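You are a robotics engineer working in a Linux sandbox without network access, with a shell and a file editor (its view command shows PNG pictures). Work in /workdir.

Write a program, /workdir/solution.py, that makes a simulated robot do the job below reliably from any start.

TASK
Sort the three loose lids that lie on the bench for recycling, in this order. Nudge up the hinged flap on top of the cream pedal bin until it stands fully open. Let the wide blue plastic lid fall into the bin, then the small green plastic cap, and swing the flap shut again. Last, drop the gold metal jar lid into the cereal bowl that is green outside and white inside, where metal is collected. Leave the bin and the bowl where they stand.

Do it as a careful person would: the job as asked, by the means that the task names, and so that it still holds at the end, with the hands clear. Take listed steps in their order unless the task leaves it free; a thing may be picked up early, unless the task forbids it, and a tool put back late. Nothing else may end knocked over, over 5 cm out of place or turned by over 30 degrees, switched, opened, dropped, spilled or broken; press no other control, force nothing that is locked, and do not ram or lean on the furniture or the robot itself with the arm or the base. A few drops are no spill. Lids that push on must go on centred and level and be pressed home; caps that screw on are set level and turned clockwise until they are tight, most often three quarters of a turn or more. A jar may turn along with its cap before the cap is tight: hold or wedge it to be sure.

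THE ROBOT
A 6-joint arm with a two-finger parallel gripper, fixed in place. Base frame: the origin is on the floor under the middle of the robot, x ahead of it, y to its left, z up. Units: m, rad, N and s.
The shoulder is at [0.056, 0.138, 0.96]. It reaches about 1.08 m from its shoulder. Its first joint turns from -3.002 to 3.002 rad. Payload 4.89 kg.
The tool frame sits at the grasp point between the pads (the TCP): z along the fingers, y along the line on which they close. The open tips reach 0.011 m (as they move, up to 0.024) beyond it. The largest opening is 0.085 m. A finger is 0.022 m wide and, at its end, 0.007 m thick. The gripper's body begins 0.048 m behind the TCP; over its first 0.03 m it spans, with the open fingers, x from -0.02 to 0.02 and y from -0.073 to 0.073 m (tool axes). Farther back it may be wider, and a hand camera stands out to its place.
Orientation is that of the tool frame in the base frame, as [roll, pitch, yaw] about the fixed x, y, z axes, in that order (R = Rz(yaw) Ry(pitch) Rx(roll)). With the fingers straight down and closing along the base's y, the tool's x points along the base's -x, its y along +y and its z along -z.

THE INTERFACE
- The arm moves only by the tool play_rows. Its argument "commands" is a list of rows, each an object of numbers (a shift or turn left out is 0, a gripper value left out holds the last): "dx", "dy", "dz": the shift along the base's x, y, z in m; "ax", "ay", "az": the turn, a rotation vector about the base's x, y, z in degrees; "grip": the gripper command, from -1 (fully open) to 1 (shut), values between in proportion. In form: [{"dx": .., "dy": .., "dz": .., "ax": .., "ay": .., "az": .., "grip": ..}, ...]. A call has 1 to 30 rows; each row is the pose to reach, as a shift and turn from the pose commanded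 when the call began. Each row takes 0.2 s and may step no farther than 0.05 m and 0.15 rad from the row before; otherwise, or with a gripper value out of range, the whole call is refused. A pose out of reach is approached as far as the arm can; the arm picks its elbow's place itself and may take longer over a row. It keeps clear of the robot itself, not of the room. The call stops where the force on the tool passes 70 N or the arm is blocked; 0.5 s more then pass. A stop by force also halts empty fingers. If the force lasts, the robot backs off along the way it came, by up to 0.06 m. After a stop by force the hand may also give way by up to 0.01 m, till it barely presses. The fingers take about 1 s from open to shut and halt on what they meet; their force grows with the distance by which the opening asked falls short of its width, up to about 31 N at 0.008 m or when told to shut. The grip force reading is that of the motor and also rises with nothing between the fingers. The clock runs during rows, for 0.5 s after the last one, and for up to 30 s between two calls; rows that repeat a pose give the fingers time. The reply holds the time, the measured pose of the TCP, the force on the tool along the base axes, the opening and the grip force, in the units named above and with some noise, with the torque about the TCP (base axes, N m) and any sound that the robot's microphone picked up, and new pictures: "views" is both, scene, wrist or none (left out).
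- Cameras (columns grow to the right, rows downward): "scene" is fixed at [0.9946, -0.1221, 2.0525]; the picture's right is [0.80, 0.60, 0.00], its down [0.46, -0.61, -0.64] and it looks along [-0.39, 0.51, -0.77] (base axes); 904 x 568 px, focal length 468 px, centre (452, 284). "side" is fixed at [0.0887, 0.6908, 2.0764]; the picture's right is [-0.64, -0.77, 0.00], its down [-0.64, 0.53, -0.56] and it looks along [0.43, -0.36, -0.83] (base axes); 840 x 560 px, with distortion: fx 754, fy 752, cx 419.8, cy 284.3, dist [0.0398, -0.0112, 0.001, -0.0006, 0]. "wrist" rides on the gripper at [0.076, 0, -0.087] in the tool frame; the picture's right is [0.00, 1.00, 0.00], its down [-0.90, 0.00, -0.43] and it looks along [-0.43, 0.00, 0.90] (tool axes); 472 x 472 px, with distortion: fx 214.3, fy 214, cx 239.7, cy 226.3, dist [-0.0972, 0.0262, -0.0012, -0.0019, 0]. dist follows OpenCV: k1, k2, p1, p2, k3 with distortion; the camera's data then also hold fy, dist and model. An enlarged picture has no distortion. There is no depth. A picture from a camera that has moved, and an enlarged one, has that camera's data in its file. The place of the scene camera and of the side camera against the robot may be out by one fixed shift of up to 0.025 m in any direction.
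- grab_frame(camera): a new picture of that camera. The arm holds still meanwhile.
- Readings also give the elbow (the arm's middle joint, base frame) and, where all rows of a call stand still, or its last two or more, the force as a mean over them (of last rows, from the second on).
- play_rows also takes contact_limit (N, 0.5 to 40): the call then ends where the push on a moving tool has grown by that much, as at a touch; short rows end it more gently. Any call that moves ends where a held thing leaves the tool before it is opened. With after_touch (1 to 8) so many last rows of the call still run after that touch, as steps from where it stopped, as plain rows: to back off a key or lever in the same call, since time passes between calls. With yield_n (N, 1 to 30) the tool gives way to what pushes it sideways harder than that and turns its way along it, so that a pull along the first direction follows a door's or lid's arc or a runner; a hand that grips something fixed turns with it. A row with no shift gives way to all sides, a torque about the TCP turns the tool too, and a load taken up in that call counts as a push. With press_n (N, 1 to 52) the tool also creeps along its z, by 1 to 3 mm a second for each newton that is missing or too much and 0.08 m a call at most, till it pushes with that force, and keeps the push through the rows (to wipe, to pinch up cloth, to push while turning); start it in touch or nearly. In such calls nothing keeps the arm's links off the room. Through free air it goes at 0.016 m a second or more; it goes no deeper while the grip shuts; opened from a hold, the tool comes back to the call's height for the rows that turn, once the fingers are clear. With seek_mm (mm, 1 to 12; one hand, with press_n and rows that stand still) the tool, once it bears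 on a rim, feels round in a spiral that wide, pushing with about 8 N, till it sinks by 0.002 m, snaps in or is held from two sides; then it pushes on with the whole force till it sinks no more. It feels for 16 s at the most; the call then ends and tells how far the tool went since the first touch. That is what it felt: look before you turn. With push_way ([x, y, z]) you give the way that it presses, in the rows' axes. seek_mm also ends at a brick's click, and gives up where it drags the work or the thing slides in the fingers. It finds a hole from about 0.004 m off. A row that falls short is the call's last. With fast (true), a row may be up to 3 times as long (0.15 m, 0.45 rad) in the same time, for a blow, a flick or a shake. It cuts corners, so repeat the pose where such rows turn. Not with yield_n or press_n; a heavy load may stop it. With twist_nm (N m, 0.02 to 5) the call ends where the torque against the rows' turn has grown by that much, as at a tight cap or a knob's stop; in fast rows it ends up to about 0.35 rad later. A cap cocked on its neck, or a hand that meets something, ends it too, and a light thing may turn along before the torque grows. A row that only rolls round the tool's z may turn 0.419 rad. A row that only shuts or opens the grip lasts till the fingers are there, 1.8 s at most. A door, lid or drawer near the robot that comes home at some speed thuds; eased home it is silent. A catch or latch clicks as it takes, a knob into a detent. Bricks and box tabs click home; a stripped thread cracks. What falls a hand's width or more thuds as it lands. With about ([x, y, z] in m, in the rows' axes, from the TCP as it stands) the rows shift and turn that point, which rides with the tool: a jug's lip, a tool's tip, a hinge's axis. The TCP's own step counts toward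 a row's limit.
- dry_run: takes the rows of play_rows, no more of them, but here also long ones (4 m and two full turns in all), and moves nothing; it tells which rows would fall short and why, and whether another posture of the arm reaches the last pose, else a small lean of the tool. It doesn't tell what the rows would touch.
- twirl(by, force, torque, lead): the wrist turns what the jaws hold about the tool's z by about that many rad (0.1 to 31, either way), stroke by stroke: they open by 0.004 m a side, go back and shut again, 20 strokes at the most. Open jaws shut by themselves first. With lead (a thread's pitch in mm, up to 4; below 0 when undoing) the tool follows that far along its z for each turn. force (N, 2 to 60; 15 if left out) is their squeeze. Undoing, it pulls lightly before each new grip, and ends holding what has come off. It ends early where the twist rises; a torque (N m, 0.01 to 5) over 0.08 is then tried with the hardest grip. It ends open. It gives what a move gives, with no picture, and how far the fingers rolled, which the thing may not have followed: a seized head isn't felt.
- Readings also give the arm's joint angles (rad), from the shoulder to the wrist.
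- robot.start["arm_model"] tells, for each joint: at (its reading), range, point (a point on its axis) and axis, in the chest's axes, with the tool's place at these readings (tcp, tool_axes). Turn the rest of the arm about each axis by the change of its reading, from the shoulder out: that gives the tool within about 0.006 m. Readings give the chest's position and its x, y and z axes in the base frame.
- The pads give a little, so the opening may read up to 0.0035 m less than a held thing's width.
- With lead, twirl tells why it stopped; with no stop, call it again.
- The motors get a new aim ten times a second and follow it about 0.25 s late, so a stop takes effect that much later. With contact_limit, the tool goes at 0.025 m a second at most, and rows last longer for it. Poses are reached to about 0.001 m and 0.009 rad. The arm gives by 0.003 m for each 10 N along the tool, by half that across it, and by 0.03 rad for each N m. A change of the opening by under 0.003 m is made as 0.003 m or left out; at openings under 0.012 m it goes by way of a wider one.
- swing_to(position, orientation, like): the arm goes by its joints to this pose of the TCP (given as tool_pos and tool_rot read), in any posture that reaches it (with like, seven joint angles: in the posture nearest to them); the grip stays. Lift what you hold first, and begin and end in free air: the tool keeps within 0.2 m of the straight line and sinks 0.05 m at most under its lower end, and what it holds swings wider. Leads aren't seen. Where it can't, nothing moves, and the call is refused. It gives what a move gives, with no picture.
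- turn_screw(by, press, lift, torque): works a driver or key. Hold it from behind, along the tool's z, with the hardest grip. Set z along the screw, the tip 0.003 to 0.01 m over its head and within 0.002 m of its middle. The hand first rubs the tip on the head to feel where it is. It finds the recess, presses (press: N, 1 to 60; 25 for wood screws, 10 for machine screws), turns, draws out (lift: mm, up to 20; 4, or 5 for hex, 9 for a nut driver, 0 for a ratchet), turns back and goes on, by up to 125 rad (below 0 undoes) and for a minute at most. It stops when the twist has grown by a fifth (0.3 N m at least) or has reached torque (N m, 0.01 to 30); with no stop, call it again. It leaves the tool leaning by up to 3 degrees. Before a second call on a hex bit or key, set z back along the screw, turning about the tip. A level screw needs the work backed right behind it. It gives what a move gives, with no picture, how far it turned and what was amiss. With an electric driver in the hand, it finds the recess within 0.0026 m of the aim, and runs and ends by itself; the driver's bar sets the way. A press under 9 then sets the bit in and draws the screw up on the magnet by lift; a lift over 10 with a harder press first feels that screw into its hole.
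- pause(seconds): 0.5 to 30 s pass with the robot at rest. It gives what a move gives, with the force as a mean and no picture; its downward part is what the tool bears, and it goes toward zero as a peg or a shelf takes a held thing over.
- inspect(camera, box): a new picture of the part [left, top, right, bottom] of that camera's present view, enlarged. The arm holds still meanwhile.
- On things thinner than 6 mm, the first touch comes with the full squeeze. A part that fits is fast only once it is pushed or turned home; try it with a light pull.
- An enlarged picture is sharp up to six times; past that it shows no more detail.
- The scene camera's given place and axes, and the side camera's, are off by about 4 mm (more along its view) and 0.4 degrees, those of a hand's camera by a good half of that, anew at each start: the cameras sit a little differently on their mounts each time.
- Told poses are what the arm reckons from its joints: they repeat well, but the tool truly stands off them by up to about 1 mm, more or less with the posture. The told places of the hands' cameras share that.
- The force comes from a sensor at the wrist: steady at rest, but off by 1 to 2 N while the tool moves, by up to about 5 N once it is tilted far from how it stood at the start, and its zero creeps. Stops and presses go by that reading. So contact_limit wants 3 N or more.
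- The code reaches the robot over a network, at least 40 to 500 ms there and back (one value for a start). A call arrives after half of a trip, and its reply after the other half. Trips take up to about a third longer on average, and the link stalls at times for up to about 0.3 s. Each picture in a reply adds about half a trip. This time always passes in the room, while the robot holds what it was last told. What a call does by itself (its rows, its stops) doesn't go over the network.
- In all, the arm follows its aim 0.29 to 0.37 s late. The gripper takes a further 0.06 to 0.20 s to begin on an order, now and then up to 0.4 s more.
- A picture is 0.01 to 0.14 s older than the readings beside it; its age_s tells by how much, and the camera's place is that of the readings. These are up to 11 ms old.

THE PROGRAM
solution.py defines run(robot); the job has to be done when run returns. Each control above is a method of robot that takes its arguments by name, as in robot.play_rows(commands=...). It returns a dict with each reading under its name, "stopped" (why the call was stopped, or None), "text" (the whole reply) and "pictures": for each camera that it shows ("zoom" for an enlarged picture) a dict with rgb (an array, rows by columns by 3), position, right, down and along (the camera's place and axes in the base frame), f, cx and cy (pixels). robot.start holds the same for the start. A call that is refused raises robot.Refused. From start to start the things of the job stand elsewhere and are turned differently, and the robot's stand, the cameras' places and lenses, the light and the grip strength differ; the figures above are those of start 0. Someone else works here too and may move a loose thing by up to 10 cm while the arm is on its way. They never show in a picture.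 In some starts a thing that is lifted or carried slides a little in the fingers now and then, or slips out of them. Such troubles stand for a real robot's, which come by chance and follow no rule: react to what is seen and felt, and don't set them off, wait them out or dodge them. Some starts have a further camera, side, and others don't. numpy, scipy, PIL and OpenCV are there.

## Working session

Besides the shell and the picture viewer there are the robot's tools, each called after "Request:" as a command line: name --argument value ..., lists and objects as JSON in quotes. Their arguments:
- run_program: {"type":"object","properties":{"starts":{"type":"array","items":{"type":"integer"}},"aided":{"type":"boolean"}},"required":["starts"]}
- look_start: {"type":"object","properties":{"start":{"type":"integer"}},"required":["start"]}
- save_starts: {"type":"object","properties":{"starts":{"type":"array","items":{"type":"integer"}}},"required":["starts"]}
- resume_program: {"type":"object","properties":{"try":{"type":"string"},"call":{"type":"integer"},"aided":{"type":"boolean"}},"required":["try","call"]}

Start 0 reads:
time_s: 0.0
tool_pos: [0.5115, 0.1482, 1.229]
tool_rot: [-3.142, -0.002, 3.14]
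force: [0.0, 0.0, 0.0]
torque: [0.0, 0.0, 0.0]
width: 0.0851
grasp_force: 0.1
joint angles: [0.031, -0.061, 0.0, 1.408, 1.346, 1.571, 0.031]
elbow: [0.0339, 0.0059, 1.384]
chest position: [-0.0001, -0.0001, 0.96]
chest axes: [[1.0, 0.0, 0.0], [0.0, 1.0, 0.0], [0.0, 0.0, 1.0]]
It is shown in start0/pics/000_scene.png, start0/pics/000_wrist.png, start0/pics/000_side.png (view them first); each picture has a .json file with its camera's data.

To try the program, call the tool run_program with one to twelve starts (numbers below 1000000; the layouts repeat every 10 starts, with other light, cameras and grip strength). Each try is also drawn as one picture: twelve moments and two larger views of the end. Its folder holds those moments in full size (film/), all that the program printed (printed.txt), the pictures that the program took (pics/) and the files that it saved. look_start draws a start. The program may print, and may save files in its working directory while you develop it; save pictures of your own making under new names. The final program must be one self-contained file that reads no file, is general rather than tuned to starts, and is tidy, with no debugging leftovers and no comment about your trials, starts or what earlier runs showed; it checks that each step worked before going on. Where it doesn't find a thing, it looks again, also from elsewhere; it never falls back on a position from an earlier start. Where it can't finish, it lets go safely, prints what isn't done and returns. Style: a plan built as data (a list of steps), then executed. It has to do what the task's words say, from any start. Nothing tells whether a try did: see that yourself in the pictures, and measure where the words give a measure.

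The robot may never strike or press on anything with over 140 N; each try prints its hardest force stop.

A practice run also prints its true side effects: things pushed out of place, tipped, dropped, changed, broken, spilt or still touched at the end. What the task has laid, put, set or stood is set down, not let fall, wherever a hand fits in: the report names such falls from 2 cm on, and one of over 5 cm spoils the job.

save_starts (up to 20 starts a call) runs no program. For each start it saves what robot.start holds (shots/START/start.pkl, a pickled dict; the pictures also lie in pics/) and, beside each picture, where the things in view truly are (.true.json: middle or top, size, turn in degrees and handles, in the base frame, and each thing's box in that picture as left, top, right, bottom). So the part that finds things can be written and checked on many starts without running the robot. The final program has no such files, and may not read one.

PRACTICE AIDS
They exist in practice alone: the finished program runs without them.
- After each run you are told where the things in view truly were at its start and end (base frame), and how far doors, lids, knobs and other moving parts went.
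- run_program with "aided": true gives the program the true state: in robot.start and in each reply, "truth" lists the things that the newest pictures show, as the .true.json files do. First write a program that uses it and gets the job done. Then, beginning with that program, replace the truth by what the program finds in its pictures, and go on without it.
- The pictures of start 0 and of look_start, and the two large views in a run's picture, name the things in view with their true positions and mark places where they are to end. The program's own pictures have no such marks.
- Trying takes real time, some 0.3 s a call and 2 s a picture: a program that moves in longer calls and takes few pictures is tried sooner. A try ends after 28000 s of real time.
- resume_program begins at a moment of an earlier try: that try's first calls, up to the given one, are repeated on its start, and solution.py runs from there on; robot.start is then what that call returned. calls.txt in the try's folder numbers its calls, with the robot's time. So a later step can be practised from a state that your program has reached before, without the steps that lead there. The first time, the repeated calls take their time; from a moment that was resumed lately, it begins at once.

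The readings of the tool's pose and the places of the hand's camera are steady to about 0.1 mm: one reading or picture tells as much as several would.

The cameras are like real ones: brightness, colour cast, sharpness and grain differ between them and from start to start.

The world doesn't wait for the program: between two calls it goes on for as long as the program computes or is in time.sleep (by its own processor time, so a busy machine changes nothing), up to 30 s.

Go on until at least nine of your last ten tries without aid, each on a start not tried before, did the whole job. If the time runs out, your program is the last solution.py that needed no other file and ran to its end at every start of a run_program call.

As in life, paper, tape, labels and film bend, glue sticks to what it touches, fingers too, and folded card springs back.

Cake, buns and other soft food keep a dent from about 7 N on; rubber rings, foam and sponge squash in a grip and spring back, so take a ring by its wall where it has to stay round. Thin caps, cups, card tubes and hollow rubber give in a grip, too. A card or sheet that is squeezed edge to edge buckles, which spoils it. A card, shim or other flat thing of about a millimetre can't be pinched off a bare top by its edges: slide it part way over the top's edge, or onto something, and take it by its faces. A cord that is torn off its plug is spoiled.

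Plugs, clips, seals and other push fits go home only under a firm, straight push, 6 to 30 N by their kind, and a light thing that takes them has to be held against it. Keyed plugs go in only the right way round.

```bash
cd /workdir; ls -laR . | head -50; cat start0/pics/*.json; nproc; free -g; python3 -c "import numpy, scipy, cv2, PIL; print(numpy.__version__, scipy.__version__, cv2.__version__, PIL.__version__)"; python3 --version
```

```text
.:
total 16
drwxr-xr-x  4 agent agent 4096 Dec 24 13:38 .
drwxr-xr-x 22 root  root  4096 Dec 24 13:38 ..
drwxr-xr-x  2 agent agent 4096 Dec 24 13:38 pics
drwxr-xr-x  3 agent agent 4096 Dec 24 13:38 start0

./pics:
total 8
drwxr-xr-x 2 agent agent 4096 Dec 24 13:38 .
drwxr-xr-x 4 agent agent 4096 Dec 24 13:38 ..

./start0:
total 12
drwxr-xr-x 3 agent agent 4096 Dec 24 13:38 .
drwxr-xr-x 4 agent agent 4096 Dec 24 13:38 ..
drwxr-xr-x 2 agent agent 4096 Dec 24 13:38 pics

./start0/pics:
total 1704
drwxr-xr-x 2 agent agent   4096 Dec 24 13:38 .
drwxr-xr-x 3 agent agent   4096 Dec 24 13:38 ..
-rw-r--r-- 1 agent agent    198 Jan  1  1970 000_scene.json
-rw-r--r-- 1 agent agent 695112 Jan  1  1970 000_scene.png
-rw-r--r-- 1 agent agent    276 Jan  1  1970 000_side.json
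-rw-r--r-- 1 agent agent 707631 Jan  1  1970 000_side.png
-rw-r--r-- 1 agent agent    276 Jan  1  1970 000_wrist.json
-rw-r--r-- 1 agent agent 317843 Jan  1  1970 000_wrist.png
{"position": [0.9946, -0.1221, 2.0525], "right": [0.7985, 0.6019, 0.0], "down": [0.4624, -0.6134, -0.6403], "along": [-0.3854, 0.5113, -0.7681], "f": 468.2, "cx": 452.0, "cy": 284.0, "age_s": 0.028}{"position": [0.0887, 0.6908, 2.0764], "right": [-0.638, -0.7701, 0.0], "down": [-0.6381, 0.5287, -0.5598], "along": [0.4311, -0.3571, -0.8286], "f": 754.0, "cx": 419.8, "cy": 284.3, "fy": 752.0, "dist": [0.0398, -0.0112, 0.001, -0.0006, 0], "model": "radial", "age_s": 0.036}{"position": [0.4364, 0.1474, 1.3177], "right": [0.0014, 1.0, -0.0017], "down": [0.9026, -0.0006, 0.4304], "along": [0.4304, -0.0022, -0.9026], "f": 214.3, "cx": 239.7, "cy": 226.3, "fy": 214.0, "dist": [-0.0972, 0.0262, -0.0012, -0.0019, 0], "model": "radial", "age_s": 0.04}2
               total        used        free      shared  buff/cache   available
Mem:               3           0           3           0           0           3
Swap:              0           0           0
2.3.5 1.16.1 4.12.0 12.3.0
Python 3.13.15
```

View /workdir/start0/pics/000_scene.png

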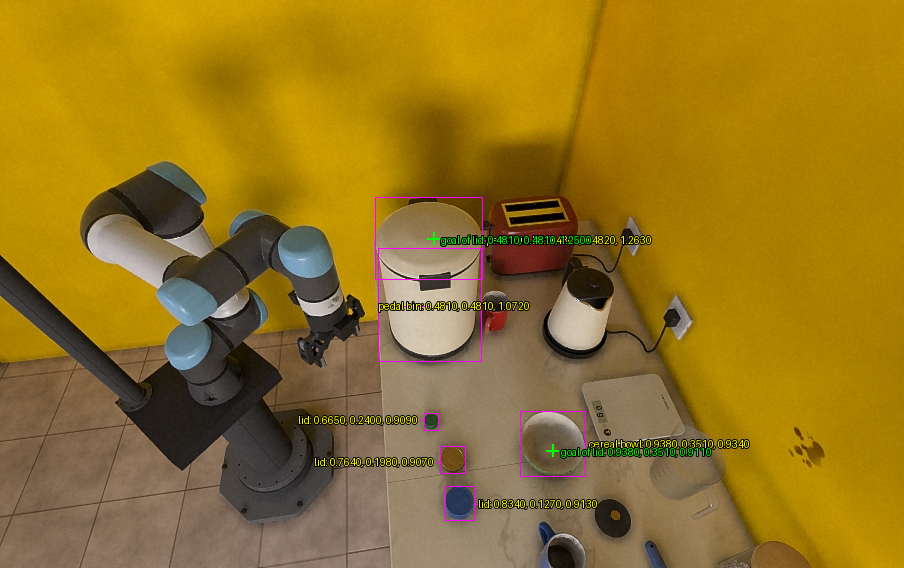

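View /workdir/start0/pics/000_wrist.png

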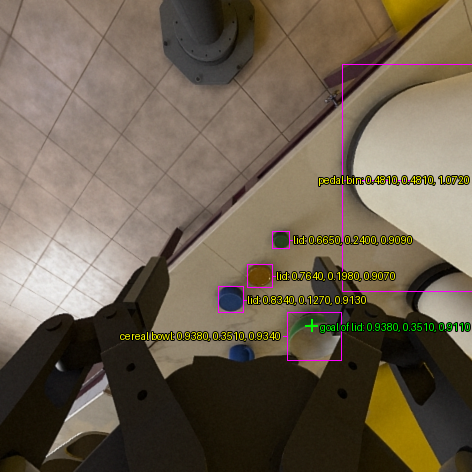

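View /workdir/start0/pics/000_side.png

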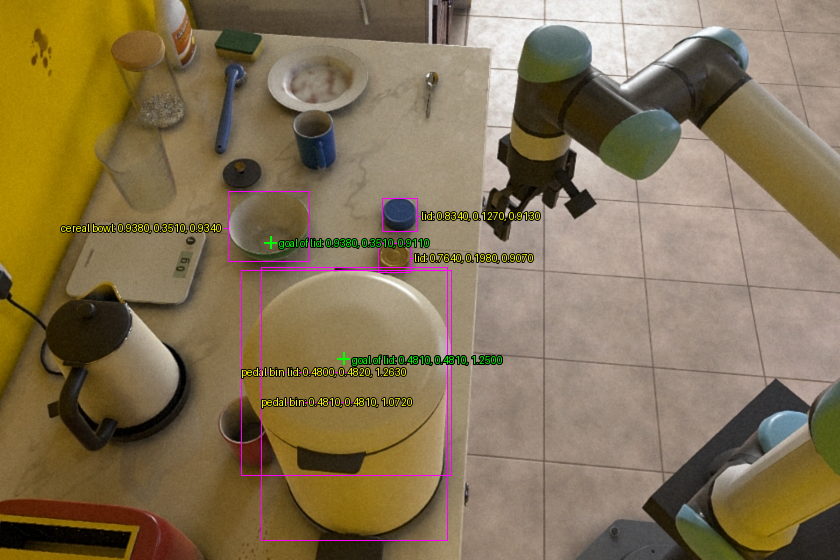

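Request:
save_starts --starts '[0,1,2,3,4,5,6,7,8,9,10,11,12,13,14,15,16,17,18,19]'

```text
shots/0: start.pkl, pics/000_scene.true.json, pics/000_wrist.true.json, pics/000_side.true.json
shots/1: start.pkl, pics/000_scene.true.json, pics/000_wrist.true.json, pics/000_side.true.json
shots/2: start.pkl, pics/000_scene.true.json, pics/000_wrist.true.json, pics/000_side.true.json
shots/3: start.pkl, pics/000_scene.true.json, pics/000_wrist.true.json, pics/000_side.true.json
shots/4: start.pkl, pics/000_scene.true.json, pics/000_wrist.true.json, pics/000_side.true.json
shots/5: start.pkl, pics/000_scene.true.json, pics/000_wrist.true.json, pics/000_side.true.json
shots/6: start.pkl, pics/000_scene.true.json, pics/000_wrist.true.json, pics/000_side.true.json
shots/7: start.pkl, pics/000_scene.true.json, pics/000_wrist.true.json, pics/000_side.true.json
shots/8: start.pkl, pics/000_scene.true.json, pics/000_wrist.true.json, pics/000_side.true.json
shots/9: start.pkl, pics/000_scene.true.json, pics/000_wrist.true.json, pics/000_side.true.json
shots/10: start.pkl, pics/000_scene.true.json, pics/000_wrist.true.json, pics/000_side.true.json
shots/11: start.pkl, pics/000_scene.true.json, pics/000_wrist.true.json, pics/000_side.true.json
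shots/12: start.pkl, pics/000_scene.true.json, pics/000_wrist.true.json, pics/000_side.true.json
shots/13: start.pkl, pics/000_scene.true.json, pics/000_wrist.true.json, pics/000_side.true.json
shots/14: start.pkl, pics/000_scene.true.json, pics/000_wrist.true.json, pics/000_side.true.json
shots/15: start.pkl, pics/000_scene.true.json, pics/000_wrist.true.json, pics/000_side.true.json
shots/16: start.pkl, pics/000_scene.true.json, pics/000_wrist.true.json, pics/000_side.true.json
shots/17: start.pkl, pics/000_scene.true.json, pics/000_wrist.true.json, pics/000_side.true.json
shots/18: start.pkl, pics/000_scene.true.json, pics/000_wrist.true.json, pics/000_side.true.json
shots/19: start.pkl, pics/000_scene.true.json, pics/000_wrist.true.json, pics/000_side.true.json
```

```bash
cd /workdir; ls -R shots/0; cat shots/0/pics/*.true.json; python3 -c "
import pickle
d=pickle.load(open('shots/0/start.pkl','rb'))
for k,v in d.items():
    if k=='pictures':
        for c,p in v.items(): print(c,{a:(b if a!='rgb' else b.shape) for a,b in p.items()})
    else: print(k,v)
"
```

```text
shots/0:
pics
start.pkl

shots/0/pics:
000_scene.json
000_scene.png
000_scene.true.json
000_side.json
000_side.png
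000_side.true.json
000_wrist.json
000_wrist.png
000_wrist.true.json
{"time_s": 0.0, "things": [{"name": "pedal bin lid", "centre": [0.48, 0.482, 1.263], "handles": [[0.384, 0.578, 1.251]], "moves": "turns", "axis": [0.71, 0.71, 0.0], "pivot": [0.569, 0.392, 1.249], "now": -0.0, "shut_open": [0.0, 94.0], "box": [375, 197, 482, 279]}, {"name": "lid", "centre": [0.834, 0.127, 0.913], "size": [0.066, 0.065, 0.026], "yaw": -45.0, "tilt": 0, "foot_top_z": [0.9, 0.926], "box": [445, 486, 474, 520]}, {"name": "pedal bin", "centre": [0.481, 0.481, 1.072], "size": [0.25, 0.25, 0.345], "yaw": -135.0, "tilt": 0, "foot_top_z": [0.9, 1.245], "box": [378, 248, 481, 361]}, {"name": "lid", "centre": [0.665, 0.24, 0.909], "size": [0.037, 0.037, 0.018], "yaw": -45.0, "tilt": 0, "foot_top_z": [0.9, 0.918], "box": [424, 413, 438, 430]}, {"name": "lid", "centre": [0.764, 0.198, 0.907], "size": [0.061, 0.061, 0.014], "yaw": -45.0, "tilt": 0, "foot_top_z": [0.9, 0.914], "box": [440, 446, 465, 473]}, {"name": "cereal bowl", "centre": [0.938, 0.351, 0.934], "size": [0.15, 0.148, 0.068], "yaw": 68.0, "tilt": 0, "foot_top_z": [0.9, 0.968], "box": [520, 411, 585, 476]}]}{"time_s": 0.0, "things": [{"name": "pedal bin lid", "centre": [0.48, 0.482, 1.263], "handles": [[0.384, 0.578, 1.251]], "moves": "turns", "axis": [0.71, 0.71, 0.0], "pivot": [0.569, 0.392, 1.249], "now": -0.0, "shut_open": [0.0, 94.0], "box": [241, 270, 451, 475]}, {"name": "lid", "centre": [0.834, 0.127, 0.913], "size": [0.066, 0.065, 0.026], "yaw": -45.0, "tilt": 0, "foot_top_z": [0.9, 0.926], "box": [382, 198, 417, 231]}, {"name": "pedal bin", "centre": [0.481, 0.481, 1.072], "size": [0.25, 0.25, 0.345], "yaw": -135.0, "tilt": 0, "foot_top_z": [0.9, 1.245], "box": [261, 267, 447, 540]}, {"name": "lid", "centre": [0.665, 0.24, 0.909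], "size": [0.037, 0.037, 0.018], "yaw": -45.0, "tilt": 0, "foot_top_z": [0.9, 0.918]}, {"name": "lid", "centre": [0.764, 0.198, 0.907], "size": [0.061, 0.061, 0.014], "yaw": -45.0, "tilt": 0, "foot_top_z": [0.9, 0.914], "box": [378, 243, 410, 272]}, {"name": "cereal bowl", "centre": [0.938, 0.351, 0.934], "size": [0.15, 0.148, 0.068], "yaw": 68.0, "tilt": 0, "foot_top_z": [0.9, 0.968], "box": [228, 191, 309, 261]}]}{"time_s": 0.0, "things": [{"name": "pedal bin lid", "centre": [0.48, 0.482, 1.263], "handles": [[0.384, 0.578, 1.251]], "moves": "turns", "axis": [0.71, 0.71, 0.0], "pivot": [0.569, 0.392, 1.249], "now": -0.0, "shut_open": [0.0, 94.0]}, {"name": "lid", "centre": [0.834, 0.127, 0.913], "size": [0.066, 0.065, 0.026], "yaw": -45.0, "tilt": 0, "foot_top_z": [0.9, 0.926], "box": [218, 286, 243, 312]}, {"name": "pedal bin", "centre": [0.481, 0.481, 1.072], "size": [0.25, 0.25, 0.345], "yaw": -135.0, "tilt": 0, "foot_top_z": [0.9, 1.245], "box": [342, 64, 489, 291]}, {"name": "lid", "centre": [0.665, 0.24, 0.909], "size": [0.037, 0.037, 0.018], "yaw": -45.0, "tilt": 0, "foot_top_z": [0.9, 0.918], "box": [272, 231, 289, 248]}, {"name": "lid", "centre": [0.764, 0.198, 0.907], "size": [0.061, 0.061, 0.014], "yaw": -45.0, "tilt": 0, "foot_top_z": [0.9, 0.914], "box": [247, 264, 272, 287]}, {"name": "cereal bowl", "centre": [0.938, 0.351, 0.934], "size": [0.15, 0.148, 0.068], "yaw": 68.0, "tilt": 0, "foot_top_z": [0.9, 0.968], "box": [287, 312, 341, 360]}]}stopped None
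text time_s: 0.0
tool_pos: [0.5115, 0.1482, 1.229]
tool_rot: [-3.142, -0.002, 3.14]
force: [0.0, 0.0, 0.0]
torque: [0.0, 0.0, 0.0]
width: 0.0851
grasp_force: 0.1
joint angles: [0.031, -0.061, 0.0, 1.408, 1.346, 1.571, 0.031]
elbow: [0.0339, 0.0059, 1.384]
chest position: [-0.0001, -0.0001, 0.96]
chest axes: [[1.0, 0.0, 0.0], [0.0, 1.0, 0.0], [0.0, 0.0, 1.0]]
time_s 0.0
tool_pos [0.5115, 0.1482, 1.229]
tool_rot [-3.142, -0.002, 3.14]
force [0.0, 0.0, 0.0]
torque [0.0, 0.0, 0.0]
width 0.0851
grasp_force 0.1
joint angles [0.031, -0.061, 0.0, 1.408, 1.346, 1.571, 0.031]
elbow [0.0339, 0.0059, 1.384]
chest position [-0.0001, -0.0001, 0.96]
chest axes [[1.0, 0.0, 0.0], [0.0, 1.0, 0.0], [0.0, 0.0, 1.0]]
scene {'position': array([ 0.9946, -0.1221,  2.0525]), 'right': array([0.7985, 0.6019, 0.    ]), 'down': array([ 0.4624, -0.6134, -0.6403]), 'along': array([-0.3854,  0.5113, -0.7681]), 'f': 468.2, 'cx': 452.0, 'cy': 284.0, 'age_s': 0.028, 'rgb': (568, 904, 3)}
wrist {'position': array([0.4364, 0.1474, 1.3177]), 'right': array([ 0.0014,  1.    , -0.0017]), 'down': array([ 9.026e-01, -6.000e-04,  4.304e-01]), 'along': array([ 0.4304, -0.0022, -0.9026]), 'f': 214.3, 'cx': 239.7, 'cy': 226.3, 'fy': 214.0, 'dist': array([-0.0972,  0.0262, -0.0012, -0.0019,  0.    ]), 'model': 'radial', 'age_s': 0.04, 'rgb': (472, 472, 3)}
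side {'position': array([0.0887, 0.6908, 2.0764]), 'right': array([-0.638 , -0.7701,  0.    ]), 'down': array([-0.6381,  0.5287, -0.5598]), 'along': array([ 0.4311, -0.3571, -0.8286]), 'f': 754.0, 'cx': 419.8, 'cy': 284.3, 'fy': 752.0, 'dist': array([ 0.0398, -0.0112,  0.001 , -0.0006,  0.    ]), 'model': 'radial', 'age_s': 0.036, 'rgb': (560, 840, 3)}
arm_model {'at': [0.03124, -0.06144, 0.0, 1.40761, 1.3453, 1.5708, 0.03211], 'range': [[-2.96706, 2.96706], [-1.65806, 1.95477], [0.0, 0.0], [0.03491, 2.86234], [-1.15192, 4.76475], [-2.96706, 2.96706], [-3.05433, 3.05433]], 'point': [[0.06, 0.0, 0.0], [0.0557, 0.1379, 0.0], [0.0557, 0.1379, 0.0], [0.0337, 0.0062, 0.4242], [0.4157, 0.0181, 0.5115], [0.4117, 0.145, 0.5115], [0.5116, 0.1482, 0.4114]], 'axis': [[0.0, 0.0, 1.0], [-0.0312, 0.9995, 0.0], [0.0, 0.0, 0.0], [-0.0312, 0.9995, 0.0], [0.0312, -0.9995, 0.0], [-0.9995, -0.0312, 0.001], [-0.001, -0.0001, -1.0]], 'slides': [False, False, False, False, False, False, False], 'tcp': [0.5114, 0.1481, 0.2693], 'tool_axes': [[-1.0, 0.0009, 0.001], [0.0009, 1.0, -0.0001], [-0.001, -0.0001, -1.0]]}
```

```bash
cd /workdir; cat > tools_show.py <<'E'
import pickle, json, glob, numpy as np
for s in range(20):
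    d=pickle.load(open(f'shots/{s}/start.pkl','rb'))
    print('==',s,d['tool_pos'],d['tool_rot'],d['chest position'],d['joint angles'], list(d['pictures']))
    for c,p in d['pictures'].items(): print('   ',c,p['position'],p['along'],p['f'],p['rgb'].shape, p.get('dist'))
    seen=set()
    for f in glob.glob(f'shots/{s}/pics/*.true.json'):
        for t in json.load(open(f))['things']:
            k=(t['name'],tuple(t['centre']))
            if k in seen: continue
            seen.add(k); t.pop('box',None)
            if s<12: print('      ',{a:b for a,b in t.items() if a not in('moves','tilt','now')})
E
python3 tools_show.py
```

```text
== 0 [0.5115, 0.1482, 1.229] [-3.142, -0.002, 3.14] [-0.0001, -0.0001, 0.96] [0.031, -0.061, 0.0, 1.408, 1.346, 1.571, 0.031] ['scene', 'wrist', 'side']
    scene [ 0.9946 -0.1221  2.0525] [-0.3854  0.5113 -0.7681] 468.2 (568, 904, 3) None
    wrist [0.4364 0.1474 1.3177] [ 0.4304 -0.0022 -0.9026] 214.3 (472, 472, 3) [-0.0972  0.0262 -0.0012 -0.0019  0.    ]
    side [0.0887 0.6908 2.0764] [ 0.4311 -0.3571 -0.8286] 754.0 (560, 840, 3) [ 0.0398 -0.0112  0.001  -0.0006  0.    ]
       {'name': 'pedal bin lid', 'centre': [0.48, 0.482, 1.263], 'handles': [[0.384, 0.578, 1.251]], 'axis': [0.71, 0.71, 0.0], 'pivot': [0.569, 0.392, 1.249], 'shut_open': [0.0, 94.0]}
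       {'name': 'lid', 'centre': [0.834, 0.127, 0.913], 'size': [0.066, 0.065, 0.026], 'yaw': -45.0, 'foot_top_z': [0.9, 0.926]}
       {'name': 'pedal bin', 'centre': [0.481, 0.481, 1.072], 'size': [0.25, 0.25, 0.345], 'yaw': -135.0, 'foot_top_z': [0.9, 1.245]}
       {'name': 'lid', 'centre': [0.665, 0.24, 0.909], 'size': [0.037, 0.037, 0.018], 'yaw': -45.0, 'foot_top_z': [0.9, 0.918]}
       {'name': 'lid', 'centre': [0.764, 0.198, 0.907], 'size': [0.061, 0.061, 0.014], 'yaw': -45.0, 'foot_top_z': [0.9, 0.914]}
       {'name': 'cereal bowl', 'centre': [0.938, 0.351, 0.934], 'size': [0.15, 0.148, 0.068], 'yaw': 68.0, 'foot_top_z': [0.9, 0.968]}
== 1 [0.5061, 0.0672, 1.2294] [3.141, 0.0, -3.142] [-0.0, -0.0, 0.9601] [-0.152, -0.12, 0.0, 1.461, 1.34, 1.571, -0.152] ['scene', 'wrist', 'side']
    scene [-0.2024 -0.8518  2.2715] [ 0.5327  0.3728 -0.7598] 619.2 (568, 904, 3) None
    wrist [0.4304 0.0677 1.3174] [ 4.311e-01 -5.000e-04 -9.023e-01] 214.3 (472, 472, 3) [-0.0972  0.0262 -0.0012 -0.0019  0.    ]
    side [ 1.12   -0.2614  1.9522] [-0.7086 -0.0355 -0.7047] 721.1 (560, 840, 3) [ 0.0398 -0.0112  0.001  -0.0006  0.    ]
       {'name': 'pedal bin lid', 'centre': [0.623, -0.268, 1.263], 'handles': [[0.719, -0.172, 1.251]], 'axis': [0.71, -0.71, 0.0], 'pivot': [0.534, -0.357, 1.249], 'shut_open': [0.0, 94.0]}
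       {'name': 'lid', 'centre': [0.269, -0.622, 0.913], 'size': [0.066, 0.065, 0.026], 'yaw': -135.0, 'foot_top_z': [0.9, 0.926]}
       {'name': 'pedal bin', 'centre': [0.622, -0.269, 1.072], 'size': [0.25, 0.25, 0.345], 'yaw': 135.0, 'foot_top_z': [0.9, 1.245]}
       {'name': 'lid', 'centre': [0.382, -0.453, 0.909], 'size': [0.037, 0.037, 0.018], 'yaw': -135.0, 'foot_top_z': [0.9, 0.918]}
       {'name': 'lid', 'centre': [0.339, -0.552, 0.907], 'size': [0.061, 0.061, 0.014], 'yaw': -135.0, 'foot_top_z': [0.9, 0.914]}
       {'name': 'cereal bowl', 'centre': [0.61, -0.578, 0.934], 'size': [0.15, 0.148, 0.068], 'yaw': 126.0, 'foot_top_z': [0.9, 0.968]}
       {'name': 'pedal', 'centre': [0.728, -0.163, 0.939], 'handles': [[0.73, -0.161, 0.944]], 'axis': [-0.71, 0.71, 0.0], 'pivot': [0.555, -0.336, 0.936], 'shut_open': [0.0, 6.0]}
== 2 [0.5108, 0.1617, 1.2294] [-3.141, 0.0, 3.141] [0.0001, -0.0001, 0.96] [0.061, -0.052, 0.0, 1.4, 1.347, 1.571, 0.061] ['scene', 'wrist', 'side']
    scene [ 1.0259 -0.0069  2.0489] [-0.4307  0.4289 -0.7941] 448.4 (568, 904, 3) None
    wrist [0.4349 0.1625 1.3176] [ 4.303e-01  7.000e-04 -9.026e-01] 214.3 (472, 472, 3) [-0.0972  0.0262 -0.0012 -0.0019  0.    ]
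    side [0.1057 0.6184 2.0473] [ 0.4617 -0.2331 -0.8559] 754.0 (560, 840, 3) [ 0.0398 -0.0112  0.001  -0.0006  0.    ]
       {'name': 'pedal bin lid', 'centre': [0.515, 0.517, 1.263], 'handles': [[0.419, 0.613, 1.251]], 'axis': [0.71, 0.71, 0.0], 'pivot': [0.605, 0.428, 1.249], 'shut_open': [0.0, 94.0]}
       {'name': 'lid', 'centre': [0.87, 0.163, 0.913], 'size': [0.066, 0.065, 0.026], 'yaw': -45.0, 'foot_top_z': [0.9, 0.926]}
       {'name': 'pedal bin', 'centre': [0.516, 0.516, 1.072], 'size': [0.25, 0.25, 0.345], 'yaw': -135.0, 'foot_top_z': [0.9, 1.245]}
       {'name': 'lid', 'centre': [0.7, 0.276, 0.909], 'size': [0.037, 0.037, 0.018], 'yaw': -45.0, 'foot_top_z': [0.9, 0.918]}
       {'name': 'lid', 'centre': [0.799, 0.233, 0.907], 'size': [0.061, 0.061, 0.014], 'yaw': -45.0, 'foot_top_z': [0.9, 0.914]}
       {'name': 'cereal bowl', 'centre': [0.873, 0.416, 0.934], 'size': [0.15, 0.148, 0.068], 'yaw': 59.0, 'foot_top_z': [0.9, 0.968]}
== 3 [0.51, 0.1092, 1.2298] [-3.14, 0.0, 3.141] [-0.0001, 0.0001, 0.9599] [-0.054, -0.091, 0.0, 1.433, 1.342, 1.573, -0.056] ['scene', 'wrist', 'side']
    scene [1.1373 0.5085 1.96  ] [-0.5326 -0.543  -0.6492] 780.3 (568, 904, 3) None
    wrist [0.4343 0.1098 1.3176] [ 4.295e-01  3.000e-04 -9.031e-01] 214.3 (472, 472, 3) [-0.0972  0.0262 -0.0012 -0.0019  0.    ]
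    side [ 0.8403 -0.8301  1.8293] [-0.1452  0.7978 -0.5852] 428.7 (560, 840, 3) [ 0.0398 -0.0112  0.001  -0.0006  0.    ]
       {'name': 'pedal bin lid', 'centre': [0.674, 0.132, 1.263], 'handles': [[0.683, 0.268, 1.251]], 'axis': [1.0, -0.07, 0.0], 'pivot': [0.665, 0.006, 1.249], 'shut_open': [0.0, 94.0]}
       {'name': 'lid', 'centre': [0.73, -0.35, 0.913], 'size': [0.066, 0.065, 0.026], 'yaw': -90.0, 'foot_top_z': [0.9, 0.926]}
       {'name': 'pedal bin', 'centre': [0.674, 0.131, 1.072], 'size': [0.25, 0.25, 0.345], 'yaw': 176.0, 'foot_top_z': [0.9, 1.245]}
       {'name': 'lid', 'centre': [0.69, -0.15, 0.909], 'size': [0.037, 0.037, 0.018], 'yaw': -90.0, 'foot_top_z': [0.9, 0.918]}
       {'name': 'lid', 'centre': [0.73, -0.25, 0.907], 'size': [0.061, 0.061, 0.014], 'yaw': -90.0, 'foot_top_z': [0.9, 0.914]}
       {'name': 'cereal bowl', 'centre': [0.927, -0.249, 0.934], 'size': [0.15, 0.148, 0.068], 'yaw': 66.0, 'foot_top_z': [0.9, 0.968]}
       {'name': 'pedal', 'centre': [0.684, 0.281, 0.939], 'handles': [[0.684, 0.284, 0.944]], 'axis': [-1.0, 0.07, 0.0], 'pivot': [0.668, 0.036, 0.936], 'shut_open': [0.0, 6.0]}
== 4 [0.5109, 0.127, 1.2291] [-3.14, -0.002, -3.138] [0.0, 0.0, 0.9599] [-0.014, -0.077, 0.0, 1.422, 1.344, 1.573, -0.017] ['scene', 'wrist', 'side']
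    scene [1.377  0.2435 1.8503] [-0.7953  0.0244 -0.6058] 467.6 (568, 904, 3) None
    wrist [0.4356 0.1264 1.3175] [ 4.270e-01 -4.000e-04 -9.043e-01] 214.3 (472, 472, 3) [-0.0972  0.0262 -0.0012 -0.0019  0.    ]
    side [ 0.834  -0.4216  1.8504] [-0.2667  0.7548 -0.5993] 440.8 (560, 840, 3) [ 0.0398 -0.0112  0.001  -0.0006  0.    ]
       {'name': 'pedal bin lid', 'centre': [0.515, 0.446, 1.263], 'handles': [[0.419, 0.542, 1.251]], 'axis': [0.71, 0.71, 0.0], 'pivot': [0.605, 0.357, 1.249], 'shut_open': [0.0, 94.0]}
       {'name': 'lid', 'centre': [0.87, 0.092, 0.913], 'size': [0.066, 0.065, 0.026], 'yaw': -45.0, 'foot_top_z': [0.9, 0.926]}
       {'name': 'pedal bin', 'centre': [0.516, 0.445, 1.072], 'size': [0.25, 0.25, 0.345], 'yaw': -135.0, 'foot_top_z': [0.9, 1.245]}
       {'name': 'lid', 'centre': [0.7, 0.205, 0.909], 'size': [0.037, 0.037, 0.018], 'yaw': -45.0, 'foot_top_z': [0.9, 0.918]}
       {'name': 'lid', 'centre': [0.799, 0.163, 0.907], 'size': [0.061, 0.061, 0.014], 'yaw': -45.0, 'foot_top_z': [0.9, 0.914]}
       {'name': 'cereal bowl', 'centre': [0.81, 0.347, 0.934], 'size': [0.15, 0.148, 0.068], 'yaw': -143.0, 'foot_top_z': [0.9, 0.968]}
== 5 [0.5084, 0.1885, 1.2289] [3.142, -0.002, 3.141] [-0.0002, -0.0, 0.9602] [0.119, -0.033, 0.0, 1.382, 1.347, 1.571, 0.119] ['scene', 'wrist', 'side']
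    scene [ 1.3287 -0.2948  2.1411] [-0.5415  0.5198 -0.6607] 578.7 (568, 904, 3) None
    wrist [0.433  0.1881 1.3169] [ 4.299e-01  1.000e-04 -9.028e-01] 214.3 (472, 472, 3) [-0.0972  0.0262 -0.0012 -0.0019  0.    ]
    side [ 0.62   -1.0153  2.2674] [-0.0623  0.8162 -0.5744] 754.0 (560, 840, 3) [ 0.0398 -0.0112  0.001  -0.0006  0.    ]
       {'name': 'pedal bin lid', 'centre': [0.404, 0.533, 1.263], 'handles': [[0.314, 0.635, 1.251]], 'axis': [0.75, 0.67, 0.0], 'pivot': [0.488, 0.439, 1.249], 'shut_open': [0.0, 94.0]}
       {'name': 'lid', 'centre': [0.87, 0.163, 0.913], 'size': [0.066, 0.065, 0.026], 'yaw': -45.0, 'foot_top_z': [0.9, 0.926]}
       {'name': 'pedal bin', 'centre': [0.405, 0.532, 1.072], 'size': [0.25, 0.25, 0.345], 'yaw': -138.0, 'foot_top_z': [0.9, 1.245]}
       {'name': 'lid', 'centre': [0.7, 0.276, 0.909], 'size': [0.037, 0.037, 0.018], 'yaw': -45.0, 'foot_top_z': [0.9, 0.918]}
       {'name': 'lid', 'centre': [0.799, 0.233, 0.907], 'size': [0.061, 0.061, 0.014], 'yaw': -45.0, 'foot_top_z': [0.9, 0.914]}
       {'name': 'cereal bowl', 'centre': [0.81, 0.447, 0.934], 'size': [0.15, 0.148, 0.068], 'yaw': 88.0, 'foot_top_z': [0.9, 0.968]}
== 6 [0.4968, 0.0238, 1.2296] [3.141, 0.0, -3.141] [-0.0001, 0.0001, 0.96] [-0.257, -0.154, 0.0, 1.489, 1.335, 1.571, -0.257] ['scene', 'wrist', 'side']
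    scene [1.1504 0.4139 1.974 ] [-0.4952 -0.5931 -0.6348] 780.3 (568, 904, 3) None
    wrist [0.4214 0.0233 1.3175] [ 4.304e-01 -9.000e-04 -9.026e-01] 214.3 (472, 472, 3) [-0.0972  0.0262 -0.0012 -0.0019  0.    ]
    side [ 0.1941 -0.8945  2.2878] [ 0.3725  0.5427 -0.7528] 727.5 (560, 840, 3) [ 0.0398 -0.0112  0.001  -0.0006  0.    ]
       {'name': 'pedal bin lid', 'centre': [0.672, 0.05, 1.263], 'handles': [[0.648, -0.084, 1.251]], 'axis': [-0.98, 0.17, 0.0], 'pivot': [0.694, 0.174, 1.249], 'shut_open': [0.0, 94.0]}
       {'name': 'lid', 'centre': [0.73, -0.5, 0.913], 'size': [0.066, 0.065, 0.026], 'yaw': -90.0, 'foot_top_z': [0.9, 0.926]}
       {'name': 'pedal bin', 'centre': [0.672, 0.051, 1.072], 'size': [0.25, 0.25, 0.345], 'yaw': -10.0, 'foot_top_z': [0.9, 1.245]}
       {'name': 'lid', 'centre': [0.69, -0.3, 0.909], 'size': [0.037, 0.037, 0.018], 'yaw': -90.0, 'foot_top_z': [0.9, 0.918]}
       {'name': 'lid', 'centre': [0.73, -0.4, 0.907], 'size': [0.061, 0.061, 0.014], 'yaw': -90.0, 'foot_top_z': [0.9, 0.914]}
       {'name': 'cereal bowl', 'centre': [0.938, -0.405, 0.934], 'size': [0.15, 0.148, 0.068], 'yaw': -43.0, 'foot_top_z': [0.9, 0.968]}
       {'name': 'pedal', 'centre': [0.646, -0.097, 0.939], 'handles': [[0.645, -0.1, 0.944]], 'axis': [0.98, -0.17, 0.0], 'pivot': [0.688, 0.145, 0.936], 'shut_open': [0.0, 6.0]}
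== 7 [0.511, 0.1505, 1.2296] [3.141, 0.0, -3.141] [-0.0001, -0.0, 0.96] [0.037, -0.061, 0.0, 1.407, 1.346, 1.571, 0.037] ['scene', 'wrist', 'side']
    scene [0.5646 1.0591 1.9667] [-0.0602 -0.7436 -0.666 ] 780.3 (568, 904, 3) None
    wrist [0.4353 0.1513 1.3173] [ 0.4314  0.0011 -0.9021] 214.3 (472, 472, 3) [-0.0972  0.0262 -0.0012 -0.0019  0.    ]
    side [ 0.6394 -0.3069  1.9659] [-0.0934  0.7113 -0.6967] 466.5 (560, 840, 3) [ 0.0398 -0.0112  0.001  -0.0006  0.    ]
       {'name': 'pedal bin lid', 'centre': [0.48, 0.482, 1.263], 'handles': [[0.384, 0.578, 1.251]], 'axis': [0.71, 0.71, 0.0], 'pivot': [0.569, 0.392, 1.249], 'shut_open': [0.0, 94.0]}
       {'name': 'lid', 'centre': [0.834, 0.127, 0.913], 'size': [0.066, 0.065, 0.026], 'yaw': -45.0, 'foot_top_z': [0.9, 0.926]}
       {'name': 'pedal bin', 'centre': [0.481, 0.481, 1.072], 'size': [0.25, 0.25, 0.345], 'yaw': -135.0, 'foot_top_z': [0.9, 1.245]}
       {'name': 'lid', 'centre': [0.665, 0.24, 0.909], 'size': [0.037, 0.037, 0.018], 'yaw': -45.0, 'foot_top_z': [0.9, 0.918]}
       {'name': 'lid', 'centre': [0.764, 0.198, 0.907], 'size': [0.061, 0.061, 0.014], 'yaw': -45.0, 'foot_top_z': [0.9, 0.914]}
       {'name': 'cereal bowl', 'centre': [0.905, 0.362, 0.934], 'size': [0.15, 0.148, 0.068], 'yaw': -122.0, 'foot_top_z': [0.9, 0.968]}
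== 8 [0.5112, 0.1555, 1.2297] [3.14, 0.0, 3.14] [0.0001, 0.0002, 0.9599] [0.047, -0.056, 0.0, 1.401, 1.346, 1.569, 0.049] ['scene', 'wrist', 'side']
    scene [0.3397 0.8459 2.0621] [ 0.2006 -0.51   -0.8364] 780.3 (568, 904, 3) None
    wrist [0.4346 0.1555 1.3181] [ 4.283e-01  3.000e-04 -9.036e-01] 214.3 (472, 472, 3) [-0.0972  0.0262 -0.0012 -0.0019  0.    ]
    side [ 0.9621 -0.05    2.0626] [-0.3707  0.4407 -0.8176] 466.0 (560, 840, 3) [ 0.0398 -0.0112  0.001  -0.0006  0.    ]
       {'name': 'pedal bin lid', 'centre': [0.438, 0.499, 1.263], 'handles': [[0.538, 0.406, 1.251]], 'axis': [-0.68, -0.73, 0.0], 'pivot': [0.346, 0.585, 1.249], 'shut_open': [0.0, 94.0]}
       {'name': 'lid', 'centre': [0.87, 0.163, 0.913], 'size': [0.066, 0.065, 0.026], 'yaw': -45.0, 'foot_top_z': [0.9, 0.926]}
       {'name': 'pedal bin', 'centre': [0.438, 0.5, 1.072], 'size': [0.25, 0.25, 0.345], 'yaw': 47.0, 'foot_top_z': [0.9, 1.245]}
       {'name': 'lid', 'centre': [0.7, 0.276, 0.909], 'size': [0.037, 0.037, 0.018], 'yaw': -45.0, 'foot_top_z': [0.9, 0.918]}
       {'name': 'lid', 'centre': [0.799, 0.233, 0.907], 'size': [0.061, 0.061, 0.014], 'yaw': -45.0, 'foot_top_z': [0.9, 0.914]}
       {'name': 'cereal bowl', 'centre': [0.908, 0.447, 0.934], 'size': [0.15, 0.148, 0.068], 'yaw': 86.0, 'foot_top_z': [0.9, 0.968]}
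       {'name': 'pedal', 'centre': [0.547, 0.398, 0.939], 'handles': [[0.55, 0.396, 0.944]], 'axis': [0.68, 0.73, 0.0], 'pivot': [0.368, 0.565, 0.936], 'shut_open': [0.0, 6.0]}
== 9 [0.5091, 0.1845, 1.2293] [-3.141, 0.0, -3.141] [0.0001, 0.0, 0.9601] [0.11, -0.037, 0.0, 1.384, 1.347, 1.571, 0.11] ['scene', 'wrist', 'side']
    scene [ 0.5847 -0.1374  2.0602] [-0.1061  0.5824 -0.806 ] 484.8 (568, 904, 3) None
    wrist [0.4329 0.1846 1.3172] [ 4.302e-01 -7.000e-04 -9.027e-01] 214.3 (472, 472, 3) [-0.0972  0.0262 -0.0012 -0.0019  0.    ]
    side [0.0657 0.6006 2.0583] [ 0.4327 -0.2175 -0.8749] 754.0 (560, 840, 3) [ 0.0398 -0.0112  0.001  -0.0006  0.    ]
       {'name': 'pedal bin lid', 'centre': [0.445, 0.517, 1.263], 'handles': [[0.349, 0.613, 1.251]], 'axis': [0.71, 0.71, 0.0], 'pivot': [0.534, 0.428, 1.249], 'shut_open': [0.0, 94.0]}
       {'name': 'lid', 'centre': [0.799, 0.163, 0.913], 'size': [0.066, 0.065, 0.026], 'yaw': -45.0, 'foot_top_z': [0.9, 0.926]}
       {'name': 'pedal bin', 'centre': [0.445, 0.516, 1.072], 'size': [0.25, 0.25, 0.345], 'yaw': -135.0, 'foot_top_z': [0.9, 1.245]}
       {'name': 'lid', 'centre': [0.629, 0.276, 0.909], 'size': [0.037, 0.037, 0.018], 'yaw': -45.0, 'foot_top_z': [0.9, 0.918]}
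       {'name': 'lid', 'centre': [0.728, 0.233, 0.907], 'size': [0.061, 0.061, 0.014], 'yaw': -45.0, 'foot_top_z': [0.9, 0.914]}
       {'name': 'cereal bowl', 'centre': [0.849, 0.438, 0.934], 'size': [0.15, 0.148, 0.068], 'yaw': 42.0, 'foot_top_z': [0.9, 0.968]}
== 10 [0.5115, 0.1485, 1.2292] [-3.14, -0.002, -3.141] [0.0001, 0.0, 0.9601] [0.033, -0.061, 0.0, 1.407, 1.346, 1.573, 0.033] ['scene', 'wrist', 'side']
    scene [ 1.2196 -0.0545  1.9397] [-0.6179  0.3935 -0.6807] 441.9 (568, 904, 3) None
    wrist [0.4356 0.1491 1.3171] [ 0.4293 -0.0014 -0.9031] 214.3 (472, 472, 3) [-0.0972  0.0262 -0.0012 -0.0019  0.    ]
    side [0.4902 1.1241 1.9415] [ 0.0325 -0.7912 -0.6108] 739.0 (560, 840, 3) [ 0.0398 -0.0112  0.001  -0.0006  0.    ]
       {'name': 'pedal bin lid', 'centre': [0.48, 0.482, 1.263], 'handles': [[0.384, 0.578, 1.251]], 'axis': [0.71, 0.71, 0.0], 'pivot': [0.569, 0.392, 1.249], 'shut_open': [0.0, 94.0]}
       {'name': 'lid', 'centre': [0.834, 0.127, 0.913], 'size': [0.066, 0.065, 0.026], 'yaw': -45.0, 'foot_top_z': [0.9, 0.926]}
       {'name': 'pedal bin', 'centre': [0.481, 0.481, 1.072], 'size': [0.25, 0.25, 0.345], 'yaw': -135.0, 'foot_top_z': [0.9, 1.245]}
       {'name': 'lid', 'centre': [0.665, 0.24, 0.909], 'size': [0.037, 0.037, 0.018], 'yaw': -45.0, 'foot_top_z': [0.9, 0.918]}
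       {'name': 'lid', 'centre': [0.764, 0.198, 0.907], 'size': [0.061, 0.061, 0.014], 'yaw': -45.0, 'foot_top_z': [0.9, 0.914]}
       {'name': 'cereal bowl', 'centre': [0.938, 0.351, 0.934], 'size': [0.15, 0.148, 0.068], 'yaw': 68.0, 'foot_top_z': [0.9, 0.968]}
== 11 [0.5064, 0.0668, 1.2289] [-3.142, 0.0, -3.141] [-0.0, 0.0002, 0.9599] [-0.152, -0.119, 0.0, 1.461, 1.34, 1.571, -0.152] ['scene', 'wrist', 'side']
    scene [-0.1053 -0.7339  1.9276] [ 0.6215  0.3888 -0.6802] 442.9 (568, 904, 3) None
    wrist [0.4304 0.0661 1.3173] [ 4.295e-01  1.000e-04 -9.031e-01] 214.3 (472, 472, 3) [-0.0972  0.0262 -0.0012 -0.0019  0.    ]
    side [ 1.2158 -0.291   1.8496] [-0.8072 -0.0114 -0.5902] 647.7 (560, 840, 3) [ 0.0398 -0.0112  0.001  -0.0006  0.    ]
       {'name': 'pedal bin lid', 'centre': [0.623, -0.268, 1.263], 'handles': [[0.719, -0.172, 1.251]], 'axis': [0.71, -0.71, 0.0], 'pivot': [0.534, -0.357, 1.249], 'shut_open': [0.0, 94.0]}
       {'name': 'lid', 'centre': [0.269, -0.622, 0.913], 'size': [0.066, 0.065, 0.026], 'yaw': -135.0, 'foot_top_z': [0.9, 0.926]}
       {'name': 'pedal bin', 'centre': [0.622, -0.269, 1.072], 'size': [0.25, 0.25, 0.345], 'yaw': 135.0, 'foot_top_z': [0.9, 1.245]}
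       {'name': 'lid', 'centre': [0.382, -0.453, 0.909], 'size': [0.037, 0.037, 0.018], 'yaw': -135.0, 'foot_top_z': [0.9, 0.918]}
       {'name': 'lid', 'centre': [0.339, -0.552, 0.907], 'size': [0.061, 0.061, 0.014], 'yaw': -135.0, 'foot_top_z': [0.9, 0.914]}
       {'name': 'cereal bowl', 'centre': [0.61, -0.578, 0.934], 'size': [0.15, 0.148, 0.068], 'yaw': 126.0, 'foot_top_z': [0.9, 0.968]}
       {'name': 'pedal', 'centre': [0.728, -0.163, 0.939], 'handles': [[0.73, -0.161, 0.944]], 'axis': [-0.71, 0.71, 0.0], 'pivot': [0.555, -0.336, 0.936], 'shut_open': [0.0, 6.0]}
== 12 [0.5105, 0.1613, 1.2297] [3.141, 0.0, -3.142] [0.0002, 0.0001, 0.96] [0.059, -0.054, 0.0, 1.4, 1.346, 1.571, 0.059] ['scene', 'wrist', 'side']
    scene [ 1.2602 -0.0632  1.8243] [-0.6701  0.4368 -0.6002] 429.1 (568, 904, 3) None
    wrist [0.4346 0.1617 1.3176] [ 4.309e-01  7.000e-04 -9.024e-01] 214.3 (472, 472, 3) [-0.0972  0.0262 -0.0012 -0.0019  0.    ]
    side [0.5225 1.0532 1.9641] [-0.01   -0.7281 -0.6854] 754.0 (560, 840, 3) [ 0.0398 -0.0112  0.001  -0.0006  0.    ]
== 13 [0.5104, 0.1089, 1.23] [-3.142, 0.002, 3.142] [0.0002, 0.0002, 0.9599] [-0.056, -0.091, 0.0, 1.433, 1.344, 1.571, -0.056] ['scene', 'wrist', 'side']
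    scene [ 0.221  -0.7375  2.2797] [ 0.3581  0.5563 -0.7498] 698.9 (568, 904, 3) None
    wrist [0.4343 0.1093 1.3176] [ 0.43   -0.0019 -0.9029] 214.3 (472, 472, 3) [-0.0972  0.0262 -0.0012 -0.0019  0.    ]
    side [ 0.8535 -0.8514  1.7935] [-0.1597  0.8164 -0.5549] 429.2 (560, 840, 3) [ 0.0398 -0.0112  0.001  -0.0006  0.    ]
== 14 [0.5113, 0.1261, 1.2293] [-3.141, 0.0, 3.14] [0.0002, 0.0, 0.96] [-0.017, -0.077, 0.0, 1.422, 1.344, 1.571, -0.016] ['scene', 'wrist', 'side']
    scene [ 0.9904 -0.1421  2.0347] [-0.4104  0.4761 -0.7777] 448.9 (568, 904, 3) None
    wrist [0.435  0.1266 1.3176] [ 4.294e-01  9.000e-04 -9.032e-01] 214.3 (472, 472, 3) [-0.0972  0.0262 -0.0012 -0.0019  0.    ]
    side [ 0.5322 -0.4967  2.3075] [-7.000e-04  6.405e-01 -7.679e-01] 702.5 (560, 840, 3) [ 0.0398 -0.0112  0.001  -0.0006  0.    ]
== 15 [0.5087, 0.1887, 1.2294] [-3.141, 0.0, -3.142] [-0.0003, -0.0001, 0.9601] [0.119, -0.033, 0.0, 1.382, 1.347, 1.571, 0.12] ['scene', 'wrist', 'side']
    scene [0.185  0.9692 1.9889] [ 0.2512 -0.6035 -0.7568] 780.3 (568, 904, 3) None
    wrist [0.4334 0.1883 1.3173] [ 0.4303 -0.0018 -0.9027] 214.3 (472, 472, 3) [-0.0972  0.0262 -0.0012 -0.0019  0.    ]
    side [ 1.071  -0.258   1.8193] [-0.4777  0.655  -0.5856] 411.1 (560, 840, 3) [ 0.0398 -0.0112  0.001  -0.0006  0.    ]
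== 16 [0.497, 0.0243, 1.2292] [3.142, 0.0, -3.14] [-0.0001, -0.0, 0.96] [-0.257, -0.152, 0.0, 1.489, 1.335, 1.571, -0.257] ['scene', 'wrist', 'side']
    scene [1.0739 0.5021 1.935 ] [-0.4257 -0.6711 -0.6069] 780.3 (568, 904, 3) None
    wrist [0.4208 0.0236 1.3169] [ 4.295e-01  4.000e-04 -9.031e-01] 214.3 (472, 472, 3) [-0.0972  0.0262 -0.0012 -0.0019  0.    ]
    side [ 0.9512 -0.8917  1.9328] [-0.2764  0.6683 -0.6907] 417.9 (560, 840, 3) [ 0.0398 -0.0112  0.001  -0.0006  0.    ]
== 17 [0.5114, 0.1503, 1.2299] [3.142, 0.0, -3.142] [0.0001, -0.0001, 0.9599] [0.037, -0.059, 0.0, 1.407, 1.346, 1.571, 0.037] ['scene', 'wrist', 'side']
    scene [ 0.6888 -0.1793  2.0708] [-0.1505  0.5859 -0.7963] 498.4 (568, 904, 3) None
    wrist [0.4358 0.1511 1.3177] [ 4.306e-01  1.000e-04 -9.025e-01] 214.3 (472, 472, 3) [-0.0972  0.0262 -0.0012 -0.0019  0.    ]
    side [ 1.2822 -0.1204  1.7562] [-0.7004  0.4726 -0.5349] 417.8 (560, 840, 3) [ 0.0398 -0.0112  0.001  -0.0006  0.    ]
== 18 [0.5108, 0.1559, 1.2289] [3.141, -0.002, -3.14] [-0.0, 0.0002, 0.9602] [0.049, -0.056, 0.0, 1.403, 1.346, 1.571, 0.045] ['scene', 'wrist', 'side']
    scene [0.5327 1.1071 1.9042] [ 0.0627 -0.798  -0.5994] 744.8 (568, 904, 3) None
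    wrist [0.4359 0.1557 1.3171] [ 4.281e-01 -3.000e-04 -9.037e-01] 214.3 (472, 472, 3) [-0.0972  0.0262 -0.0012 -0.0019  0.    ]
    side [ 0.4476 -0.4853  2.2139] [ 0.0952  0.6846 -0.7226] 754.0 (560, 840, 3) [ 0.0398 -0.0112  0.001  -0.0006  0.    ]
== 19 [0.509, 0.1845, 1.2297] [-3.141, 0.0, 3.141] [-0.0, 0.0001, 0.96] [0.11, -0.038, 0.0, 1.386, 1.347, 1.571, 0.11] ['scene', 'wrist', 'side']
    scene [ 0.9949 -0.1029  1.9623] [-0.4461  0.5354 -0.7171] 437.7 (568, 904, 3) None
    wrist [0.4324 0.1841 1.3177] [ 4.310e-01  4.000e-04 -9.023e-01] 214.3 (472, 472, 3) [-0.0972  0.0262 -0.0012 -0.0019  0.    ]
    side [ 0.4881 -0.4956  2.212 ] [ 0.0051  0.7027 -0.7114] 667.3 (560, 840, 3) [ 0.0398 -0.0112  0.001  -0.0006  0.    ]
```

```bash
cd /workdir; mkdir -p v; cat > mont.py <<'E'
import pickle, numpy as np, cv2
def load(s): return pickle.load(open(f'/workdir/shots/{s}/start.pkl','rb'))
for name,rg in (('a',range(0,4)),('b',range(4,8)),('c',range(8,12))):
    ims=[]
    for s in rg:
        im=load(s)['pictures']['scene']['rgb'][:,:,::-1].copy()
        cv2.putText(im,str(s),(10,30),0,1,(0,0,255),2)
        c=np.zeros((620,960,3),np.uint8); h,w=im.shape[:2]; c[:min(h,620),:min(w,960)]=im[:620,:960]
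        ims.append(c)
    cv2.imwrite(f'v/scene_{name}.png',np.vstack([np.hstack(ims[:2]),np.hstack(ims[2:])]))
E
python3 mont.py
```

```text
(no output)
```

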